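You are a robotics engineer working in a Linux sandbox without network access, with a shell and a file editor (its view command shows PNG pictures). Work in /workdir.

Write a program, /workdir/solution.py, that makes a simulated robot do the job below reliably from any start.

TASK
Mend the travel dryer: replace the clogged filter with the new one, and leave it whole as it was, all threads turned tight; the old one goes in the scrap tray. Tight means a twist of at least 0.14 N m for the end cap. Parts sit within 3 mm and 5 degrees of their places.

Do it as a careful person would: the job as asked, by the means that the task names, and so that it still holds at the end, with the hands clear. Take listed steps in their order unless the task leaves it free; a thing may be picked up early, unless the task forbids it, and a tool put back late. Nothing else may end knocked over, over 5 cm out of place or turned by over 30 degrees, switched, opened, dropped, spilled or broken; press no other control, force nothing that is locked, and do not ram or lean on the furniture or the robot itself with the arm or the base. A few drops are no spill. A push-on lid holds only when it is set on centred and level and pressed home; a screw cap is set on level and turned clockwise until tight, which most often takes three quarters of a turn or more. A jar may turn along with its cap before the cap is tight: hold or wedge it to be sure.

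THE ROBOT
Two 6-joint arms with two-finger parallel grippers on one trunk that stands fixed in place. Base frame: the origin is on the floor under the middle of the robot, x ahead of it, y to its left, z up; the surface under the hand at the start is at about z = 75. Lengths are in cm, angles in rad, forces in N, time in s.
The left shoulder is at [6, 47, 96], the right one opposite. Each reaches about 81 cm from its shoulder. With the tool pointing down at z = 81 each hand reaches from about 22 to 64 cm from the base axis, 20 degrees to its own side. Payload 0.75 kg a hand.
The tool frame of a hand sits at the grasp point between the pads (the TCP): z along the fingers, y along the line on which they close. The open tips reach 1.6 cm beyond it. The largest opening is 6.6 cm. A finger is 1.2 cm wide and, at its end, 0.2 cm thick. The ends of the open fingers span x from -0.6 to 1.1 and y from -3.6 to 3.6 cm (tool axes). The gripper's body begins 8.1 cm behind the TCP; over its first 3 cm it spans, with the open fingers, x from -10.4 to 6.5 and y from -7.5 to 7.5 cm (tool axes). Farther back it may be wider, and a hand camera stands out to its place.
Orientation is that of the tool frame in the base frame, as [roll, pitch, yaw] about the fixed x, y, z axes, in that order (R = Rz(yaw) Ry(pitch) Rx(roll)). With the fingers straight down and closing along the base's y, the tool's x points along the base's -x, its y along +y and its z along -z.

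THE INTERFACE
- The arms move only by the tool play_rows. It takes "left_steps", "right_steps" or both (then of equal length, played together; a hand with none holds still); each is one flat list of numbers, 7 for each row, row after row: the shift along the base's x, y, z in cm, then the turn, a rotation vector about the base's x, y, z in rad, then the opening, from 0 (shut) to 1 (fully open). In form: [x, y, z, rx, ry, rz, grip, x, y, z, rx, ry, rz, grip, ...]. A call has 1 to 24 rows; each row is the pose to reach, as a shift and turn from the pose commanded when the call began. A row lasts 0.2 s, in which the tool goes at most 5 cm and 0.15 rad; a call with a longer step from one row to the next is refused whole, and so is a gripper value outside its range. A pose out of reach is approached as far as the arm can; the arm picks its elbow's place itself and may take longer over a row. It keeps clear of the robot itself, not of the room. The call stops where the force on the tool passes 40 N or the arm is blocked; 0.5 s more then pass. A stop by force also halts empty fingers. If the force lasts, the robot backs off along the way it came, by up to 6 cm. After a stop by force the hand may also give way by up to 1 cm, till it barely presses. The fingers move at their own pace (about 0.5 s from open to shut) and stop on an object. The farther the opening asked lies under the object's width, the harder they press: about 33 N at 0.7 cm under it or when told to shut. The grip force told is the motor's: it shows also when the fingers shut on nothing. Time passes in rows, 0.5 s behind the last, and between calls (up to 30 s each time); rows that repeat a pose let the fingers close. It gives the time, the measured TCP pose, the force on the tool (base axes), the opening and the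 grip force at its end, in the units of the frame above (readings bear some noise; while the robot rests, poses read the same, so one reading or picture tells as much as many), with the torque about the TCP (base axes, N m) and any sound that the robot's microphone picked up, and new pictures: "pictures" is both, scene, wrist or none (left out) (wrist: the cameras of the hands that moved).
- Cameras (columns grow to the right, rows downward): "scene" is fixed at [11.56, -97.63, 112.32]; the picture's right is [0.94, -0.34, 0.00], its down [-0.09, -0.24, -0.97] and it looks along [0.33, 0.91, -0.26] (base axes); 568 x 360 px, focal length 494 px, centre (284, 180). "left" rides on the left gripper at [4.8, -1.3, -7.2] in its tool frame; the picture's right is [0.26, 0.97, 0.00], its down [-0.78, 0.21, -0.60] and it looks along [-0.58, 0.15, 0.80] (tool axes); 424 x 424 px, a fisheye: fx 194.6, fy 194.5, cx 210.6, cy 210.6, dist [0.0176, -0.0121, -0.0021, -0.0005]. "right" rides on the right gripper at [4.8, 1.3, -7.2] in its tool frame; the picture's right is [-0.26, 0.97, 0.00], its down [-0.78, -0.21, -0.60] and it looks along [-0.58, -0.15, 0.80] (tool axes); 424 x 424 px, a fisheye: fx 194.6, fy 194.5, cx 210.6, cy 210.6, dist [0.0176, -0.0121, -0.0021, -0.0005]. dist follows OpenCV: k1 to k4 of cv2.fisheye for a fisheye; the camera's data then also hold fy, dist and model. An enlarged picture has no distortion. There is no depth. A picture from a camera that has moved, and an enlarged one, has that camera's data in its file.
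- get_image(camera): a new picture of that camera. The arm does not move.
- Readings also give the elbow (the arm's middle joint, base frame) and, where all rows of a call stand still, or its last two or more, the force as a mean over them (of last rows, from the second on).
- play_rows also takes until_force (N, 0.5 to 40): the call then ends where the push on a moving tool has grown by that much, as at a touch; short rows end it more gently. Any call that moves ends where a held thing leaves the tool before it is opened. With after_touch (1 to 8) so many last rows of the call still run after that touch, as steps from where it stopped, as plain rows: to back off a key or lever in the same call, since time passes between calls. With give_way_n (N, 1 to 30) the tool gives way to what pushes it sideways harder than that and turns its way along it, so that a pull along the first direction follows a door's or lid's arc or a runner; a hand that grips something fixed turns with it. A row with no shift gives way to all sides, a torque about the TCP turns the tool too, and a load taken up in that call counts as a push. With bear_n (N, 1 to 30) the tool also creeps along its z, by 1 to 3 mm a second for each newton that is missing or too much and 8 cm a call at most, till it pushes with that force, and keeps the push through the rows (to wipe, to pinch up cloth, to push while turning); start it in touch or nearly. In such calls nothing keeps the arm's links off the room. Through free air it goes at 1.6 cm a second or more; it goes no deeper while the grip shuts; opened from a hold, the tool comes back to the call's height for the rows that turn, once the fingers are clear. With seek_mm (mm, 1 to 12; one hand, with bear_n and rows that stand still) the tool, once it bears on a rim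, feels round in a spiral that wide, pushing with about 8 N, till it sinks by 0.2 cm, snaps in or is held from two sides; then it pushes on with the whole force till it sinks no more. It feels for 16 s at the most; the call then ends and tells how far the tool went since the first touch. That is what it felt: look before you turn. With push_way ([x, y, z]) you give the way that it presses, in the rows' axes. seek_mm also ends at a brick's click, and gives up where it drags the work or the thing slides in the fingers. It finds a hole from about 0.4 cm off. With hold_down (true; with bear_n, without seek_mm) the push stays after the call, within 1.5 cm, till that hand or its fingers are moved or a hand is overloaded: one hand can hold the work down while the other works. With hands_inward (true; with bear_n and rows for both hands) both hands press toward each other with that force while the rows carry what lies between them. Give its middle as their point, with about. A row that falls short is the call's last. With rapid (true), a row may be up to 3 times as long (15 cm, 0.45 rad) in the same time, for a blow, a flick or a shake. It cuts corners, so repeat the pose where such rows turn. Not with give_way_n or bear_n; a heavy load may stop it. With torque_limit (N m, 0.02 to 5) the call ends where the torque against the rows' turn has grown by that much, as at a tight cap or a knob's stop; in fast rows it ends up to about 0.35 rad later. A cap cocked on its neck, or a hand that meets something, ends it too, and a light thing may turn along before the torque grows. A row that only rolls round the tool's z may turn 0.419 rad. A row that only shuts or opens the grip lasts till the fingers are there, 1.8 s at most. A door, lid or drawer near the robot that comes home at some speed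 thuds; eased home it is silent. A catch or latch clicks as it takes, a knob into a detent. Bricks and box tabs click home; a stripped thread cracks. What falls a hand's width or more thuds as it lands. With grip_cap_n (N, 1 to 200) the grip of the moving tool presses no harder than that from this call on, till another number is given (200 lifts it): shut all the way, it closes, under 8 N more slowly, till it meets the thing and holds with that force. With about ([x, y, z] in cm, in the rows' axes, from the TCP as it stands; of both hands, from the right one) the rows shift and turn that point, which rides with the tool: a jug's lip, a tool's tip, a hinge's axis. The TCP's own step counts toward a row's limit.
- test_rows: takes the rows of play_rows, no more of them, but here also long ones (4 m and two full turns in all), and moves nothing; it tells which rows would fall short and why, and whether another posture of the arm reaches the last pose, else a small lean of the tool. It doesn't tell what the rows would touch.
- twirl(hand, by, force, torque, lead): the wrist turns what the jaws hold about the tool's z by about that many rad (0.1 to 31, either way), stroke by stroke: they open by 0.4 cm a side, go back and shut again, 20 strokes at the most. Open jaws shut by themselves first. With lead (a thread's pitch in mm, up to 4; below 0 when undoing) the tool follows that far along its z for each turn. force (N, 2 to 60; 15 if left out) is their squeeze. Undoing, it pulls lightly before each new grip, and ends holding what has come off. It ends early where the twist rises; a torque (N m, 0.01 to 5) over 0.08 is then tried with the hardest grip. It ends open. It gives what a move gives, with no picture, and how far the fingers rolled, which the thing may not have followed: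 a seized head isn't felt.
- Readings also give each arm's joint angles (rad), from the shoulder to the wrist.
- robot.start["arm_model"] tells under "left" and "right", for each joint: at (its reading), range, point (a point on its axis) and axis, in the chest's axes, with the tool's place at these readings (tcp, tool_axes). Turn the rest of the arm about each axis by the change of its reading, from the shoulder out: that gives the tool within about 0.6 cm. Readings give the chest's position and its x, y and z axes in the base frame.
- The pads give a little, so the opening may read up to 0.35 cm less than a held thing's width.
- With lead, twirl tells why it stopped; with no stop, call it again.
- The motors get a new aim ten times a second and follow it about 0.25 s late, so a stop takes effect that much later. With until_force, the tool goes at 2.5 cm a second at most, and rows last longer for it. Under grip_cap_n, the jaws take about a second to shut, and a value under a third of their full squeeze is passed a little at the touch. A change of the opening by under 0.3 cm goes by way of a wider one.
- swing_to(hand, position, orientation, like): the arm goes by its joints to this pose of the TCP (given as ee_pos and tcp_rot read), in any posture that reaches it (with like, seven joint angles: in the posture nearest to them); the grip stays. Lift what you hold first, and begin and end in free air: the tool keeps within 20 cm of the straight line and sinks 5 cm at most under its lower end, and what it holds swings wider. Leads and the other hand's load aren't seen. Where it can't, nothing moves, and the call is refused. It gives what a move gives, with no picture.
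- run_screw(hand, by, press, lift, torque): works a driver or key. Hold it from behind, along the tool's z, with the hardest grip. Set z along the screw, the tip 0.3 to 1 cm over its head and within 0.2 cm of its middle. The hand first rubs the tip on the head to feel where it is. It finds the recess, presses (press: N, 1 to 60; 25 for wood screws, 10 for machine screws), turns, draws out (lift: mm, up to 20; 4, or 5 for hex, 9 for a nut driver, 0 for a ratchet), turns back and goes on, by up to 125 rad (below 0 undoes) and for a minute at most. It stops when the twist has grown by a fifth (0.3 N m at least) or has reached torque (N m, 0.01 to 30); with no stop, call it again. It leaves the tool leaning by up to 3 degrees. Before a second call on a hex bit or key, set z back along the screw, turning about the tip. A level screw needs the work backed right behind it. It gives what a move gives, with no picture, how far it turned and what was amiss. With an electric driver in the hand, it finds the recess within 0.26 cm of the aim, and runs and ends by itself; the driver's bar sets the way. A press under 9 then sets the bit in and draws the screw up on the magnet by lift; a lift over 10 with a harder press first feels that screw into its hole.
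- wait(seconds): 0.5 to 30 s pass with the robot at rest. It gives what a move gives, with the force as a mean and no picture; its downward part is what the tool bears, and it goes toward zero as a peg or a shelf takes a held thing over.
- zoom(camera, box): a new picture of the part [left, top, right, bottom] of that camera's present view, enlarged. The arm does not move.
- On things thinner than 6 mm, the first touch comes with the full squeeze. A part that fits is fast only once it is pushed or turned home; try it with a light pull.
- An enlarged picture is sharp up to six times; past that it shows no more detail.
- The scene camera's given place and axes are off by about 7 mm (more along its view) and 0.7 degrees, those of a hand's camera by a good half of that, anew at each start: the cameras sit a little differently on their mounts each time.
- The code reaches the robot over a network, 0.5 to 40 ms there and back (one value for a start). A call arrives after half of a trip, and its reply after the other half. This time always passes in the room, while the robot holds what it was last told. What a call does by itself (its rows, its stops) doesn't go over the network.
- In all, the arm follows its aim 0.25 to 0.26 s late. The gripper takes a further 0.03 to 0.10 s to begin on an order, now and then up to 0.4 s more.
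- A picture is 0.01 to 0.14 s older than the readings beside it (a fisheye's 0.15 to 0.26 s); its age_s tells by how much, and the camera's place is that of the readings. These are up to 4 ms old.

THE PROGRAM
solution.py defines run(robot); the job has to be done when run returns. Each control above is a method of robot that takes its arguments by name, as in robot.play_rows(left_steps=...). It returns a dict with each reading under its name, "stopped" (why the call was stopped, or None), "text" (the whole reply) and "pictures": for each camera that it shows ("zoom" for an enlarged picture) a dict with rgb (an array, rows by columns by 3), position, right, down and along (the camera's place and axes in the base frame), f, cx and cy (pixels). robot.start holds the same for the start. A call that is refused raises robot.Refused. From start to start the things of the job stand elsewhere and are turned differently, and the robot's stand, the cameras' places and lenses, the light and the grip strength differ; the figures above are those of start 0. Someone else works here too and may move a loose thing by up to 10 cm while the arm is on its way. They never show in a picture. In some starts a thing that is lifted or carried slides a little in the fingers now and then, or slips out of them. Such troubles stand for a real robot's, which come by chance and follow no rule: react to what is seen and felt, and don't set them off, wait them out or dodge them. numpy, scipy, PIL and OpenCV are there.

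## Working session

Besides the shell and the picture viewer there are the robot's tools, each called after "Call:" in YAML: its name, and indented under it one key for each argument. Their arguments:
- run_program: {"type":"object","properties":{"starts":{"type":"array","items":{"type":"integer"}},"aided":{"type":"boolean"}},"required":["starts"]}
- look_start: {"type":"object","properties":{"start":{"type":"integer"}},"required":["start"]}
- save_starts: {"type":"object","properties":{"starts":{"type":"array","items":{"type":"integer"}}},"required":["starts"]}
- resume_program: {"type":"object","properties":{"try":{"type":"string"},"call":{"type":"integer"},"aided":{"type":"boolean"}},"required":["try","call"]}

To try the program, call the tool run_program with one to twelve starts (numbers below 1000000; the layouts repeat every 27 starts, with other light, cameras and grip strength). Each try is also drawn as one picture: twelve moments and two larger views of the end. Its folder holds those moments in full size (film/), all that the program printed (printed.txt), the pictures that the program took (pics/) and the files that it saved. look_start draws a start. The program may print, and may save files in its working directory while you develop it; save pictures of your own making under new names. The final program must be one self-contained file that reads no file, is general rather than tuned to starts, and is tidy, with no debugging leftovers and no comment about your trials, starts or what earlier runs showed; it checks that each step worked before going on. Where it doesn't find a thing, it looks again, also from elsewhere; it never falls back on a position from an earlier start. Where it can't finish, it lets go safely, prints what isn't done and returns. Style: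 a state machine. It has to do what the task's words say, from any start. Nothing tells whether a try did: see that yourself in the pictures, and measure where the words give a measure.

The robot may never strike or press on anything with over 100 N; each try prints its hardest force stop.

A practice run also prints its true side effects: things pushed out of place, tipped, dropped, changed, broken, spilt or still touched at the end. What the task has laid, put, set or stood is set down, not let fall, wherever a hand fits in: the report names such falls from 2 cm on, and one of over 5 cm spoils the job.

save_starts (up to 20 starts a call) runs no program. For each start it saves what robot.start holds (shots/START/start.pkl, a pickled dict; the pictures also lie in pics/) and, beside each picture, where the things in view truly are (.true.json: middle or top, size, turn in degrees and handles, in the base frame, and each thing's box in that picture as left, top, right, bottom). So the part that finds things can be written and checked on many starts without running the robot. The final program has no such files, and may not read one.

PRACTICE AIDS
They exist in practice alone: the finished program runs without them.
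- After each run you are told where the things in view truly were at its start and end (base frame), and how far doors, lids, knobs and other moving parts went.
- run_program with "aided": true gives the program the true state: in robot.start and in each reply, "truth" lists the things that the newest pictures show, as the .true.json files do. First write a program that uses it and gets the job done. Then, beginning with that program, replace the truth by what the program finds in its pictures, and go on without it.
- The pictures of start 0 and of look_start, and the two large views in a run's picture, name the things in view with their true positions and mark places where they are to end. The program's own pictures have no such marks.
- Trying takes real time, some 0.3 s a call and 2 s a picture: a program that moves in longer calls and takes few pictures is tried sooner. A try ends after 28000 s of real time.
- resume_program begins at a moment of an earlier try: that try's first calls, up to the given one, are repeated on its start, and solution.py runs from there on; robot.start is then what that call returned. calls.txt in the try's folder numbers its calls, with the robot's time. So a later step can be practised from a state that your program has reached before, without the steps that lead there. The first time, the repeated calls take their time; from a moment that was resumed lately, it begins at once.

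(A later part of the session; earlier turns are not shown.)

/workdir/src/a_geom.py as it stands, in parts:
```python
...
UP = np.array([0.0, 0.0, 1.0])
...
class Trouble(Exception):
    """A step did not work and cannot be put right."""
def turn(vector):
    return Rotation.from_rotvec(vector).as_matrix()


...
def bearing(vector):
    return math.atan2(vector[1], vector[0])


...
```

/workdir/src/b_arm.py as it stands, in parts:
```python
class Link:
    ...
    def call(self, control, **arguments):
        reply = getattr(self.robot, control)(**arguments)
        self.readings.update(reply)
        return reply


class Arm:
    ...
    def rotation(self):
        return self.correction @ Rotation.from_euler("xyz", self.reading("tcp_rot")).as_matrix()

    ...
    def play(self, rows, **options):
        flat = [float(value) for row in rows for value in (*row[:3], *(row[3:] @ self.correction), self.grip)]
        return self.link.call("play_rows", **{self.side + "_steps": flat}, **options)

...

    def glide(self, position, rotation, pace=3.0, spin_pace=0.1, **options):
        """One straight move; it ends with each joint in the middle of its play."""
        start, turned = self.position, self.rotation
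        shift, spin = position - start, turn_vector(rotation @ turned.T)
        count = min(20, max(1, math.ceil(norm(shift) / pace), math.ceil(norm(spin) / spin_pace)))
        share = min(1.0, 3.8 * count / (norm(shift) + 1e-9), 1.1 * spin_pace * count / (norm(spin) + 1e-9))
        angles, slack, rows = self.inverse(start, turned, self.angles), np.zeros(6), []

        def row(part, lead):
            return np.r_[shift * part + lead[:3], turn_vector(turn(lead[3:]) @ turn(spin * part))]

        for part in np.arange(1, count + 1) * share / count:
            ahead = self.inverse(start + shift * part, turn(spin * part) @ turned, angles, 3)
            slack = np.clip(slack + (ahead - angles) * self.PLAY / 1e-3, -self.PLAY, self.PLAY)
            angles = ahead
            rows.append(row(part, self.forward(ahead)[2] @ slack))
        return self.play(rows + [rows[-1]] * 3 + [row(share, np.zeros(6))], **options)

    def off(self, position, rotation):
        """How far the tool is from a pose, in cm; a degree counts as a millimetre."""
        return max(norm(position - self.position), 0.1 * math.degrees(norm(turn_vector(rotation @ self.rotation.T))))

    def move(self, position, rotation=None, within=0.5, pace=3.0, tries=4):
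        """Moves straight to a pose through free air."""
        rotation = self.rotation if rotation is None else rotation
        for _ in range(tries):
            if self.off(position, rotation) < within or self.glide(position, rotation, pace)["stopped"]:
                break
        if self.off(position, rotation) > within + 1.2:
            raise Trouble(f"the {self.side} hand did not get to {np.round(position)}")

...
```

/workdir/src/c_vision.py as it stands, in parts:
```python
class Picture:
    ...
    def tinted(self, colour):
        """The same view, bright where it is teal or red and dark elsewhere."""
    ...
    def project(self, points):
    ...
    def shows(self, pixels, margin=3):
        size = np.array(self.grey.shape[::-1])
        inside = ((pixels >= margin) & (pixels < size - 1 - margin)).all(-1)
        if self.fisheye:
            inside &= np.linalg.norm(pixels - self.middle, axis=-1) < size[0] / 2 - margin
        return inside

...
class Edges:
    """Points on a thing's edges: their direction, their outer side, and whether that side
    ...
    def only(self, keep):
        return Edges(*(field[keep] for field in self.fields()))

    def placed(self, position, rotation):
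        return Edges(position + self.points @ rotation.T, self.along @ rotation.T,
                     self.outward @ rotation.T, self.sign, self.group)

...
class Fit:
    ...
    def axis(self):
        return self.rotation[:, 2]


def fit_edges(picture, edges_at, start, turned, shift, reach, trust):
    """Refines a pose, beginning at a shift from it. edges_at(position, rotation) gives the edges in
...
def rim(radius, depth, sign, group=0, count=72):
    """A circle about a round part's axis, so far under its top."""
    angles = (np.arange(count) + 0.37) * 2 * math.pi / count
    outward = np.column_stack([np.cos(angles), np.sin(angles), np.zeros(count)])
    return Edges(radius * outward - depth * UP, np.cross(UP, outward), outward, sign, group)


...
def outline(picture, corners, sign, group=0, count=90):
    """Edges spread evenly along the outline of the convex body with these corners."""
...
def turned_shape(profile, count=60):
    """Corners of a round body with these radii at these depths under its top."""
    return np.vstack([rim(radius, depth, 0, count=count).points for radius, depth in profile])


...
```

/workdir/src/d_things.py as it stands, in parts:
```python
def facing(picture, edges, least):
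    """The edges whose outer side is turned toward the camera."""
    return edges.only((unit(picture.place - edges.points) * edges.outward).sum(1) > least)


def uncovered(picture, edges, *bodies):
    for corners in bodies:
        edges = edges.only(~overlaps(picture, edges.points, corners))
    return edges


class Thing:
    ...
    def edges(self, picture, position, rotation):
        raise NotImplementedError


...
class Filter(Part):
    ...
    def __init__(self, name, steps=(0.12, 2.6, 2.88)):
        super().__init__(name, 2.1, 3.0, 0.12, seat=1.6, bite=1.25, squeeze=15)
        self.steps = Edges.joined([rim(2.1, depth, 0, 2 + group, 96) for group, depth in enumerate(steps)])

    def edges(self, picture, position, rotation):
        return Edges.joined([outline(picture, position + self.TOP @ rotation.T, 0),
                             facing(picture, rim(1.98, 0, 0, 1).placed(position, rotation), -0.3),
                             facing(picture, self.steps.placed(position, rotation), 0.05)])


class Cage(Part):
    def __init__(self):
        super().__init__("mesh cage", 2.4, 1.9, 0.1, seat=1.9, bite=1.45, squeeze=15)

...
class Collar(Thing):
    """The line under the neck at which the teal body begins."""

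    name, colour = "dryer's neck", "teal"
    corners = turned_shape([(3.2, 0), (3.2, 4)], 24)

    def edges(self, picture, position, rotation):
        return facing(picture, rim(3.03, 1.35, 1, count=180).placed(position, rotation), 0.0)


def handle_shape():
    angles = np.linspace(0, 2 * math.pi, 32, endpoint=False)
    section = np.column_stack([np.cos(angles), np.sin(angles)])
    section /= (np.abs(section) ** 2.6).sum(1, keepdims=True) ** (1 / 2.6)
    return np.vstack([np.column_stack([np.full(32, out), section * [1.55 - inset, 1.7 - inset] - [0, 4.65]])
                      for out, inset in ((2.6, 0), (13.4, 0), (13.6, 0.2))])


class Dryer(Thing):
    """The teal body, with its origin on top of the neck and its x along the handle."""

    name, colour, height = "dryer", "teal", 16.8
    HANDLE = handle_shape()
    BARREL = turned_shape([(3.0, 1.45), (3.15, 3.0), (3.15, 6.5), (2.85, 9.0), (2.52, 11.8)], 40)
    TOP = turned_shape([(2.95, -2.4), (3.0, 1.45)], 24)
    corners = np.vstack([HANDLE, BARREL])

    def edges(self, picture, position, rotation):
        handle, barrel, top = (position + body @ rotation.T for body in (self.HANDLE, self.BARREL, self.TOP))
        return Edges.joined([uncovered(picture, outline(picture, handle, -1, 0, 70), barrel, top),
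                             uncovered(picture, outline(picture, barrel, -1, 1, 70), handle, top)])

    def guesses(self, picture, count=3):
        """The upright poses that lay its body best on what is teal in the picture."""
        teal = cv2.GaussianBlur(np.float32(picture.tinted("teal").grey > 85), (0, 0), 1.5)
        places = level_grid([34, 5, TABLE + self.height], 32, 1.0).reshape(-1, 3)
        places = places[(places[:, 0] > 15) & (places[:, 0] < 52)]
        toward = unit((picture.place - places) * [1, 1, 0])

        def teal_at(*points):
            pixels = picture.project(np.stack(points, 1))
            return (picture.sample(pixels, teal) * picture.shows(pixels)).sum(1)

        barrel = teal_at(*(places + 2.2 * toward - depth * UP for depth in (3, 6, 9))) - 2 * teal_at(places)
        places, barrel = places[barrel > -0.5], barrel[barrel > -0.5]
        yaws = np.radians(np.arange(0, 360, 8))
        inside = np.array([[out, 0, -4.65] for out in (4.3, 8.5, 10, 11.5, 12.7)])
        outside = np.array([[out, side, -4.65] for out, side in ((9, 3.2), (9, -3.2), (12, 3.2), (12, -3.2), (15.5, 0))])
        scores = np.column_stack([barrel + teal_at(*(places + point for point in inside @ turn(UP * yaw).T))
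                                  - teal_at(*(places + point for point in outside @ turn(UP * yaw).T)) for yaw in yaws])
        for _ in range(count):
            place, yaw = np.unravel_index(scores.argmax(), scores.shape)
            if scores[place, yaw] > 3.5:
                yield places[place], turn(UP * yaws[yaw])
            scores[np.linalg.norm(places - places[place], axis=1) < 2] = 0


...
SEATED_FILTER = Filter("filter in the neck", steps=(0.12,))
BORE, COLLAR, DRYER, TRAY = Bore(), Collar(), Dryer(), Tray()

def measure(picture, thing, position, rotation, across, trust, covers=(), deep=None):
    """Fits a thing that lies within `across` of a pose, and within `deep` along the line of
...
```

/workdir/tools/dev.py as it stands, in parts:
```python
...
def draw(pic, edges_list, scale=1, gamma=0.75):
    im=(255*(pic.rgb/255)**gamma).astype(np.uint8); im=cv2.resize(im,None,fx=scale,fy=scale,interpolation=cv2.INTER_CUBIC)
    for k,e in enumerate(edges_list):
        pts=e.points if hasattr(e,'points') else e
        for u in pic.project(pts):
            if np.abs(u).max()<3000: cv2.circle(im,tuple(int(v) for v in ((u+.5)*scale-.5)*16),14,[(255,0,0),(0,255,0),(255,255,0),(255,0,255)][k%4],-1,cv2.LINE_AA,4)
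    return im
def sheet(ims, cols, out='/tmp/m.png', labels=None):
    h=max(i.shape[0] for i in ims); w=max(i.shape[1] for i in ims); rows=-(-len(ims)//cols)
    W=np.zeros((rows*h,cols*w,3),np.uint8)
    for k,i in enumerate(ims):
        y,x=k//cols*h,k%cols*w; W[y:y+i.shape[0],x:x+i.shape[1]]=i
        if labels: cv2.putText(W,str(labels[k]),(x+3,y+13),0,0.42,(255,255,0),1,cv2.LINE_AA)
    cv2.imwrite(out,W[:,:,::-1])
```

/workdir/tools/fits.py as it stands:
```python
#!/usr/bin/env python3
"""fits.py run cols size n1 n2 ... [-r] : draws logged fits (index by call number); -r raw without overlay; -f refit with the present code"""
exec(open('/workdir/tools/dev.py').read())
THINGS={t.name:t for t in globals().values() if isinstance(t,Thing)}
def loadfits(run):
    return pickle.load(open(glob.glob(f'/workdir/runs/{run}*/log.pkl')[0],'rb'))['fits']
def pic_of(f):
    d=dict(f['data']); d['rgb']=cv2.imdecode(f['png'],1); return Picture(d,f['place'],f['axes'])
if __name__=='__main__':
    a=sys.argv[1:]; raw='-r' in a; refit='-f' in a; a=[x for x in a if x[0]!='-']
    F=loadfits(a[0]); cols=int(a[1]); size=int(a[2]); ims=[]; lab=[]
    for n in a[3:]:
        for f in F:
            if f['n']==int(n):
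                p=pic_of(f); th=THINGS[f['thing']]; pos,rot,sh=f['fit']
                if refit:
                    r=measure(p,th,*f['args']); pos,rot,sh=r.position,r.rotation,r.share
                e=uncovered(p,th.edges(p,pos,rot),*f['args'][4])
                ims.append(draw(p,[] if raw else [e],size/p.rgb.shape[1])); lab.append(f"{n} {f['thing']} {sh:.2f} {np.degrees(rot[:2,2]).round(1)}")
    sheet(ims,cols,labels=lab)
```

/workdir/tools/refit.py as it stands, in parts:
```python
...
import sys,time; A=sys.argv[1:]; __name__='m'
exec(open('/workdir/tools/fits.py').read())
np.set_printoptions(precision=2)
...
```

View /tmp/m.png

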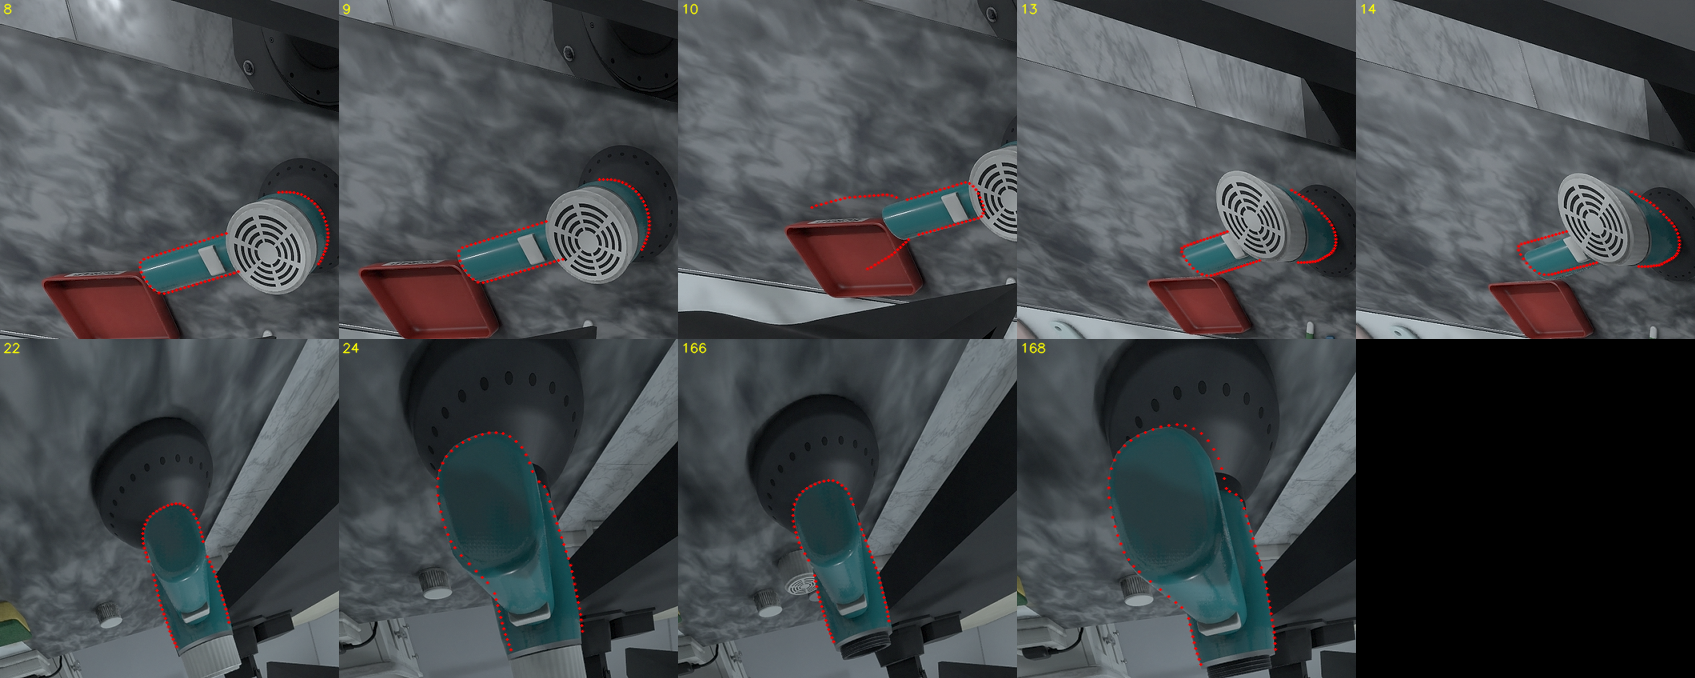

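```bash
cd /workdir; cat > /tmp/h.py <<'EOF'
import sys; sys.argv=['x']; __name__='m'
exec(open('/workdir/tools/fits.py').read())
from scipy.optimize import minimize
F=[f for f in loadfits('018') if f['thing']=='dryer' and f['n'] in (9,13,22,24,166,168)]
P=[pic_of(f) for f in F]; TP=[p.tinted('teal') for p in P]
def shape(q):
    w,h,e,inset,z,w0,h0=q
    angles=np.linspace(0,2*math.pi,32,endpoint=False); sec=np.column_stack([np.cos(angles),np.sin(angles)]); sec/=(np.abs(sec)**e).sum(1,keepdims=True)**(1/e)
    return np.vstack([np.column_stack([np.full(32,o),sec*[a,b]-[0,z]]) for o,a,b in ((2.6,w0,h0),(13.6-inset,w,h),(13.6,w-inset,h-inset))])
poses=[]
for f,p in zip(F,P):
    a=f['args']; fits=[]
    for y in (0,-.17,.17):
        R=turn(UP*y)@a[1]; fits.append(measure(p,DRYER,a[0]+5*(a[1]-R)[:,0],R,max(2,a[2]),(1.5,1.5,1.5,.05,.05,.15),a[4]))
    r=max(fits,key=lambda f:f.merit); poses.append((r.position,r.rotation))
def cost(q,show=False):
    DRYER.HANDLE=shape(q); tot=0; ims=[]
    for k,(f,p,(pos,rot)) in enumerate(zip(F,TP,poses)):
        def ea(pos,rot):
            e=uncovered(p,DRYER.edges(p,pos,rot),*f['args'][4]); return e.only(p.shows(p.project(e.points)))
        r=fit_edges(p,ea,pos,rot,np.zeros(3),0.4,(1.5,1.5,1.5,.05,.05,.15)); tot+=r.merit
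        if show:
            print(f['n'],r.position,math.degrees(bearing(r.rotation[:,0])),np.degrees(r.axis[:2]),r.shares); poses[k]=(r.position,r.rotation)
            if f['n'] in (24,168): ims.append(draw(P[k],[ea(r.position,r.rotation)],2))
    if show: sheet(ims,2)
    return -tot/len(F)
q=np.array([1.55,1.7,2.6,0.2,4.65,1.55,1.7]); best=cost(q); print(best)
rng=np.random.default_rng(0)
for it in range(260):
    c=q+rng.normal(size=7)*[.04,.08,.25,.05,.08,.06,.1]*(rng.random(7)<.5); c[3]=abs(c[3]); v=cost(c)
    if v<best: q,best=c,v
print(q,best); cost(q,True)
EOF
time python3 /tmp/h.py
```

```text
-0.6119561947795519
[1.427 1.732 2.651 0.396 4.756 1.478 1.828] -0.7036533050103598
9 [31.75   8.506 91.59 ] -60.992555989075996 [-2.547  2.341] {0: 0.7659574468085106, 1: 0.9629629629629629}
13 [32.621  8.292 91.884] -60.977464675578574 [-0.821  2.842] {0: 0.8974358974358975, 1: 0.9166666666666666}
22 [31.579  7.335 93.032] -63.32860721343941 [-6.729 -5.621] {0: 0.68, 1: 0.7222222222222222}
24 [31.471  7.637 92.374] -64.38260642420954 [-0.392  0.492] {0: 0.8235294117647058, 1: 0.8571428571428571}
166 [31.382  8.48  92.98 ] -64.70384538728399 [-4.474 -3.892] {0: 0.8888888888888888, 1: 0.7837837837837838}
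168 [31.115  8.633 92.768] -64.97878065503772 [ 1.689 -0.585] {0: 0.7428571428571429, 1: 0.8}
real	1m50.639s
user	1m49.725s
sys	0m0.329s
```

View /tmp/m.png

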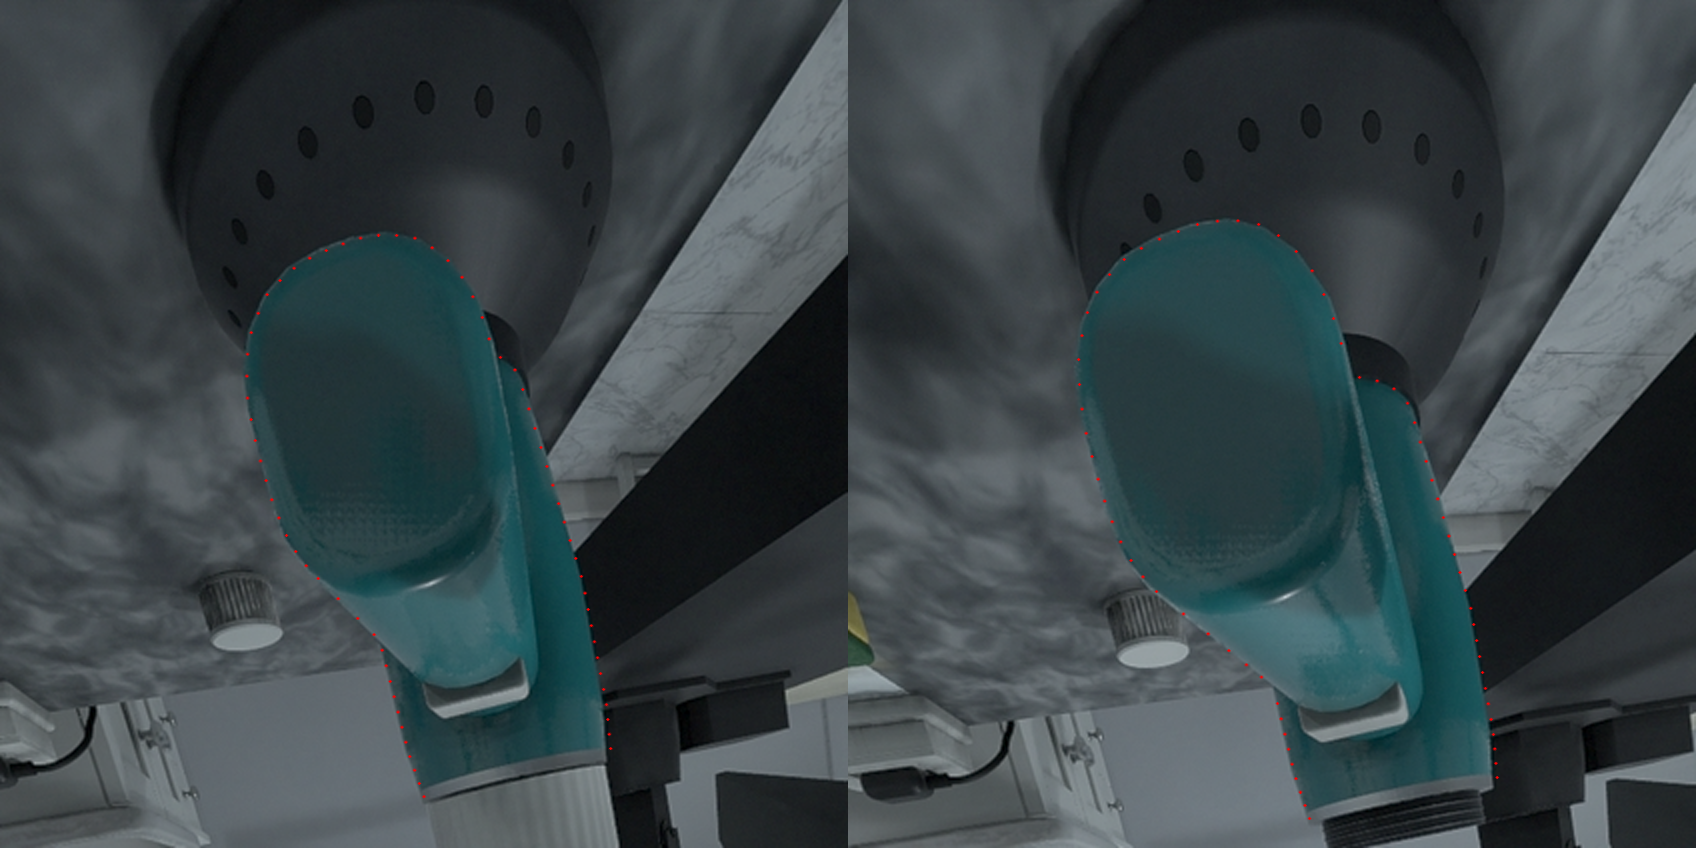

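```bash
cd /workdir; python3 - <<'EOF'
p='src/d_things.py'; s=open(p).read()
s=s.replace('''        return facing(picture, rim(3.03, 1.35, 1, count=180).placed(position, rotation), 0.0)
''','''        arc = facing(picture, rim(3.03, 1.35, 1, 2, self.count).placed(position, rotation), 0.03)
        return Edges(arc.points, arc.along, -rotation[:, 2], arc.sign, arc.group)
''')
s=s.replace('''    corners = turned_shape([(3.2, 0), (3.2, 4)], 24)

''','''    corners = turned_shape([(3.2, 0), (3.2, 4)], 24)

    def __init__(self, count):
        self.count = count

''')
s=s.replace('''                             uncovered(picture, outline(picture, barrel, -1, 1, 70), handle, top)])''','''                             uncovered(picture, outline(picture, barrel, -1, 1, 70), handle, top),
                             uncovered(picture, Collar(40).edges(picture, position, rotation), handle)])''')
s=s.replace("Collar(), Dryer()","Collar(180), Dryer()")
open(p,'w').write(s)
p='/tmp/h.py'; s=open(p).read()
s=s.replace("q=np.array([1.55,1.7,2.6,0.2,4.65,1.55,1.7]); best","q=np.array([1.55,1.88,2.65,0.43,4.75,1.55,1.9]); cost(q,True); cost(q,True); best").replace("[.04,.08,.25","[0,.06,.25").replace("range(260)","range(200)")
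open(p,'w').write(s)
EOF
python3 /tmp/h.py | tail -14
```

```text
9 [32.073  8.123 92.105] -60.35754567421493 [ 0.587 -0.827] {0: 0.6046511627906976, 1: 0.625, 2: 0.7857142857142857}
13 [32.827  7.48  91.175] -61.40046418443654 [ 0.273 -0.229] {0: 0.7368421052631579, 1: 0.631578947368421, 2: 0.9411764705882353}
22 [31.369  8.631 92.207] -64.11651351366986 [-5.719 -3.516] {0: 0.7586206896551724, 1: 0.7878787878787878, 2: 1.0}
24 [31.361  8.414 91.893] -64.46779478735955 [0.836 1.223] {0: 0.8235294117647058, 1: 0.5294117647058824, 2: 0.9444444444444444}
166 [31.182  9.657 92.177] -65.14589308124364 [-3.461 -2.323] {0: 0.8928571428571429, 1: 0.7428571428571429, 2: 0.9444444444444444}
168 [31.051  9.326 92.289] -64.80205368432864 [3.068 0.408] {0: 0.7222222222222222, 1: 0.6, 2: 0.9411764705882353}
-0.6372556579675711
[1.55  1.855 2.557 0.554 4.792 1.425 1.923] -0.6703077896408685
9 [32.021  8.15  92.393] -60.53518380773598 [ 0.328 -0.866] {0: 0.6976744186046512, 1: 0.6875, 2: 0.7142857142857143}
13 [32.829  7.519 91.276] -61.409488215333525 [ 0.253 -0.173] {0: 0.7297297297297297, 1: 0.631578947368421, 2: 0.9411764705882353}
22 [31.416  8.519 92.227] -64.07988413985285 [-5.628 -3.536] {0: 0.75, 1: 0.8235294117647058, 2: 1.0}
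24 [31.415  8.229 91.894] -64.3573340797718 [0.676 1.649] {0: 0.7352941176470589, 1: 0.6764705882352942, 2: 0.9444444444444444}
166 [31.232  9.524 92.207] -65.06905794743982 [-3.388 -2.371] {0: 0.8571428571428571, 1: 0.8055555555555556, 2: 0.9444444444444444}
168 [31.086  9.143 92.289] -64.86893030796736 [2.494 0.642] {0: 0.6944444444444444, 1: 0.6, 2: 1.0}
```

```bash
cd /workdir; python3 - <<'EOF'
p='src/d_things.py'; s=open(p).read()
a=s.index('def handle_shape():'); b=s.index('class Dryer(Thing):')
s=s[:a]+'''def handle_shape(depth):
    angles = np.linspace(0, 2 * math.pi, 32, endpoint=False)
    section = np.column_stack([np.cos(angles), np.sin(angles)])
    section /= (np.abs(section) ** 2.6).sum(1, keepdims=True) ** (1 / 2.6)
    return np.vstack([np.column_stack([np.full(32, out), section * size - [0, depth]])
                      for out, size in ((2.6, [1.46, 1.9]), (13.1, [1.53, 1.86]), (13.6, [1.03, 1.36]))])


'''+s[b:]
s=s.replace("    HANDLE = handle_shape()\n","    HANDLE_DEPTH = 4.75\n    HANDLE = handle_shape(HANDLE_DEPTH)\n")
s=s.replace("[(3.0, 1.45), (3.15, 3.0), (3.15, 6.5), (2.85, 9.0), (2.52, 11.8)]","[(2.97, 1.45), (3.1, 3.0), (3.1, 6.5), (2.8, 9.0), (2.5, 11.8)]")
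s=s.replace("[[out, 0, -4.65] for out in","[[out, 0, -self.HANDLE_DEPTH] for out in").replace('''        outside = np.array([[out, side, -4.65] for out, side in ((9, 3.2), (9, -3.2), (12, 3.2), (12, -3.2), (15.5, 0))])''','''        outside = np.array([[out, side, -self.HANDLE_DEPTH]
                            for out, side in ((9, 3.2), (9, -3.2), (12, 3.2), (12, -3.2), (15.5, 0))])''')
s=s.replace("seat=1.6, bite=1.25, squeeze=15","seat=1.6, bite=1.25, squeeze=24").replace("seat=1.9, bite=1.45, squeeze=15","seat=1.9, bite=1.45, squeeze=24")
open(p,'w').write(s)

p='src/b_arm.py'; s=open(p).read()
s=s.replace('''        reply = getattr(self.robot, control)(**arguments)
''','''        try:
            reply = getattr(self.robot, control)(**arguments)
        except self.robot.Refused as refusal:
            raise Trouble(f"the robot refused a call: {refusal}") from refusal
''')
s=s.replace('''    def glide(self, position, rotation, pace=3.0, spin_pace=0.1, **options):
        """One straight move; it ends with each joint in the middle of its play."""''','''    def glide(self, position, rotation, pace=3.0, spin_pace=0.1, settle=3, **options):
        """One straight move; it ends with each joint in the middle of its play."""''')
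s=s.replace("rows + [rows[-1]] * 3 +","rows + [rows[-1]] * settle +")
s=s.replace('''            if self.off(position, rotation) < within or self.glide(position, rotation, pace)["stopped"]:
                break''','''            if self.off(position, rotation) < within:
                break
            if self.glide(position, rotation, pace, settle=3 if within < 1 else 1)["stopped"]:
                break''')
open(p,'w').write(s)
EOF
python3 - <<'EOF'
import pickle,numpy as np
d=pickle.load(open('/workdir/runs/018_start4/log.pkl','rb'))
for n,c,kw,r in d['log'][45:92]:
    if c=='play_rows': print(n,len(kw.get('left_steps',[]))//7,r['time'],r['left_ee_pos'],r['left_joint angles'][6],r['left_force'],r['left_torque'],r['left_gripper_width'],'|',r['right_ee_pos'])
EOF
```

```text
46 3 56.3 [31.4, 8.38, 93.2] -2.841 [-0.5, 0.3, 0.0] [0.01, -0.24, 0.01] 5.79 | [36.19, -1.6, 87.45]
47 14 59.6 [31.0, 8.28, 93.28] -1.869 [-4.3, 5.2, -1.9] [-0.42, 0.0, -0.05] 5.79 | [35.99, -1.41, 87.46]
48 14 63.0 [31.09, 8.29, 93.31] -0.932 [-6.6, 6.1, -1.2] [-0.28, -0.15, -0.11] 5.79 | [35.95, -1.31, 87.55]
49 14 66.4 [31.26, 8.34, 93.39] 0.03 [-6.4, 6.2, -5.8] [-0.4, 0.16, 0.0] 5.79 | [35.94, -1.28, 87.58]
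50 14 69.7 [31.55, 8.34, 93.52] 0.969 [-7.3, 7.5, -4.2] [-0.59, 0.11, -0.02] 5.79 | [36.09, -1.37, 87.51]
51 14 73.1 [31.71, 8.45, 93.48] 1.92 [-1.8, 0.2, -1.2] [-0.06, 0.05, -0.08] 5.79 | [36.26, -1.48, 87.47]
52 14 76.4 [31.52, 8.51, 93.48] 2.875 [2.8, -5.5, 4.0] [0.14, 0.46, 0.02] 5.79 | [36.27, -1.49, 87.47]
53 3 77.8 [31.57, 8.52, 93.48] 2.875 [-1.7, 1.2, -0.1] [-0.03, 0.02, 0.03] 6.58 | [36.27, -1.49, 87.47]
54 9 80.1 [31.71, 8.59, 96.64] 2.875 [3.3, -4.4, -0.3] [0.06, -0.04, -0.04] 6.58 | [36.27, -1.5, 87.47]
55 5 81.7 [31.57, 8.46, 96.99] 2.871 [-0.6, -0.3, -2.8] [-0.04, -0.1, 0.02] 6.58 | [36.27, -1.5, 87.47]
56 3 82.8 [31.58, 8.45, 97.01] 2.871 [0.7, -0.7, -2.2] [0.0, -0.09, 0.03] 6.58 | [36.27, -1.51, 87.47]
57 16 86.5 [31.71, 8.2, 97.04] -2.829 [5.9, -10.1, 1.1] [0.07, -0.02, 0.11] 6.58 | [36.26, -1.51, 87.47]
58 5 88.0 [31.54, 8.6, 97.21] -2.854 [4.1, -5.9, 0.2] [0.14, 0.03, 0.02] 6.58 | [36.26, -1.51, 87.46]
59 5 89.6 [31.46, 8.5, 97.05] -2.854 [-1.6, 2.3, -1.3] [-0.06, -0.1, -0.01] 6.58 | [36.26, -1.51, 87.46]
61 11 92.5 [31.57, 8.28, 93.81] -2.852 [2.7, -4.7, 1.8] [0.06, 0.11, -0.03] 6.58 | [36.26, -1.52, 87.46]
62 5 94.2 [31.46, 8.49, 93.67] -2.843 [0.5, 0.9, -0.4] [0.03, 0.1, -0.04] 6.58 | [36.26, -1.52, 87.46]
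64 3 95.7 [31.49, 8.44, 93.66] -2.841 [3.5, -3.9, 2.7] [0.04, 0.32, -0.08] 5.71 | [36.26, -1.52, 87.46]
65 14 99.1 [31.26, 8.32, 93.69] -1.881 [-1.7, 2.4, 0.1] [-0.64, 0.11, -0.14] 5.71 | [36.13, -1.45, 87.44]
66 14 102.4 [31.17, 8.3, 93.8] -0.934 [-4.0, 7.5, 0.3] [-0.51, -0.22, -0.09] 5.71 | [35.96, -1.31, 87.46]
67 14 105.8 [31.22, 8.35, 93.79] 0.017 [-2.5, 2.0, -0.2] [-0.17, 0.46, 0.01] 5.71 | [35.92, -1.28, 87.49]
68 14 109.2 [31.35, 8.4, 93.86] 0.967 [-4.8, 3.4, -1.7] [-0.49, 0.38, -0.08] 5.71 | [35.95, -1.31, 87.46]
69 14 112.5 [31.52, 8.47, 93.9] 1.904 [-7.2, 7.6, -1.6] [-0.5, -0.04, -0.05] 5.71 | [36.1, -1.4, 87.45]
70 14 115.9 [31.48, 8.5, 93.92] 2.866 [-5.8, 5.3, -0.5] [-0.17, 0.39, -0.09] 5.72 | [36.19, -1.45, 87.44]
71 3 117.2 [31.87, 8.72, 93.92] 2.866 [-4.7, 4.5, -0.9] [-0.05, 0.05, 0.01] 6.59 | [36.2, -1.46, 87.44]
72 9 119.5 [32.14, 8.62, 97.0] 2.866 [5.4, -7.8, 1.6] [0.07, 0.01, -0.06] 6.59 | [36.23, -1.5, 87.43]
73 5 121.1 [32.02, 8.75, 97.5] 2.866 [4.0, -8.2, 1.1] [0.09, 0.02, 0.01] 6.59 | [36.22, -1.49, 87.44]
74 3 122.2 [32.02, 8.76, 97.51] 2.866 [4.9, -7.3, 0.3] [0.06, -0.01, 0.04] 6.59 | [36.22, -1.49, 87.44]
75 16 125.9 [32.14, 8.7, 97.38] -2.827 [6.0, -7.2, -0.1] [0.06, -0.03, 0.07] 6.59 | [36.21, -1.49, 87.44]
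76 5 127.5 [31.43, 8.6, 97.47] -2.847 [0.9, -2.0, -0.7] [-0.07, -0.11, 0.03] 6.59 | [36.21, -1.49, 87.45]
77 5 129.0 [31.41, 8.56, 97.46] -2.843 [-2.8, 4.5, -2.4] [-0.06, -0.1, -0.11] 6.59 | [36.21, -1.49, 87.45]
79 12 132.1 [31.36, 8.49, 94.03] -2.833 [-3.0, 6.0, -0.8] [-0.02, -0.13, -0.13] 6.59 | [36.21, -1.49, 87.45]
80 5 133.7 [31.46, 8.49, 93.72] -2.833 [-2.9, 5.1, -2.6] [-0.15, -0.05, -0.04] 6.59 | [36.2, -1.49, 87.45]
82 3 135.2 [31.44, 8.46, 93.73] -2.833 [-1.9, 4.6, 0.5] [-0.19, 0.03, -0.04] 5.79 | [36.21, -1.49, 87.45]
83 14 138.5 [31.26, 8.34, 93.78] -1.869 [-5.3, 5.9, 0.0] [-0.33, -0.18, 0.04] 5.79 | [36.15, -1.45, 87.46]
84 14 141.9 [31.32, 8.37, 94.14] -0.925 [-3.0, 3.2, 1.2] [0.05, 0.09, -0.11] 5.79 | [36.13, -1.42, 87.49]
85 14 145.2 [31.46, 8.31, 93.93] 0.026 [-1.8, 1.0, 0.9] [0.05, 0.06, -0.03] 5.79 | [36.12, -1.42, 87.48]
86 14 148.6 [31.49, 8.43, 93.92] 0.976 [-3.6, 3.4, -0.7] [-0.17, -0.16, -0.08] 5.79 | [36.1, -1.41, 87.48]
87 14 151.9 [31.44, 8.55, 93.86] 1.918 [-2.6, 2.5, -1.1] [-0.11, -0.1, -0.07] 5.79 | [36.07, -1.37, 87.46]
88 14 155.3 [31.38, 8.53, 93.88] 2.873 [-1.1, 0.7, 0.4] [0.05, 0.08, -0.07] 5.79 | [36.09, -1.39, 87.45]
90 8 157.5 [31.5, 8.58, 94.44] 2.875 [-2.8, 3.3, -0.8] [-0.13, 0.01, -0.07] 5.79 | [36.09, -1.39, 87.45]
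91 6 159.2 [31.48, 8.53, 94.45] 2.878 [1.1, -1.6, -1.8] [0.0, -0.06, -0.06] 5.79 | [36.09, -1.4, 87.45]
92 6 161.0 [31.48, 8.45, 94.71] 2.873 [5.4, -8.5, 0.8] [0.11, 0.03, -0.01] 5.79 | [36.09, -1.4, 87.45]
```

```bash
cd /workdir; grep -n "settle\|Refused" src/b_arm.py; grep -n "HANDLE_DEPTH\|squeeze=\|Collar(" src/d_things.py; ls runs | tail -2
```

```text
11:        except self.robot.Refused as refusal:
113:    def glide(self, position, rotation, pace=3.0, spin_pace=0.1, settle=3, **options):
129:        return self.play(rows + [rows[-1]] * settle + [row(share, np.zeros(6))], **options)
141:            if self.glide(position, rotation, pace, settle=3 if within < 1 else 1)["stopped"]:
49:        super().__init__(name, 2.1, 3.0, 0.12, seat=1.6, bite=1.25, squeeze=24)
60:        super().__init__("mesh cage", 2.4, 1.9, 0.1, seat=1.9, bite=1.45, squeeze=24)
74:        super().__init__("end cap", 2.95, 3.4, 0.25, seat=2.4, bite=2.4, squeeze=200)
90:class Collar(Thing):
116:    HANDLE_DEPTH = 4.75
117:    HANDLE = handle_shape(HANDLE_DEPTH)
126:                             uncovered(picture, Collar(40).edges(picture, position, rotation), handle)])
142:        inside = np.array([[out, 0, -self.HANDLE_DEPTH] for out in (4.3, 8.5, 10, 11.5, 12.7)])
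143:        outside = np.array([[out, side, -self.HANDLE_DEPTH]
178:BORE, COLLAR, DRYER, TRAY = Bore(), Collar(180), Dryer(), Tray()
018_start4
019_start4
```

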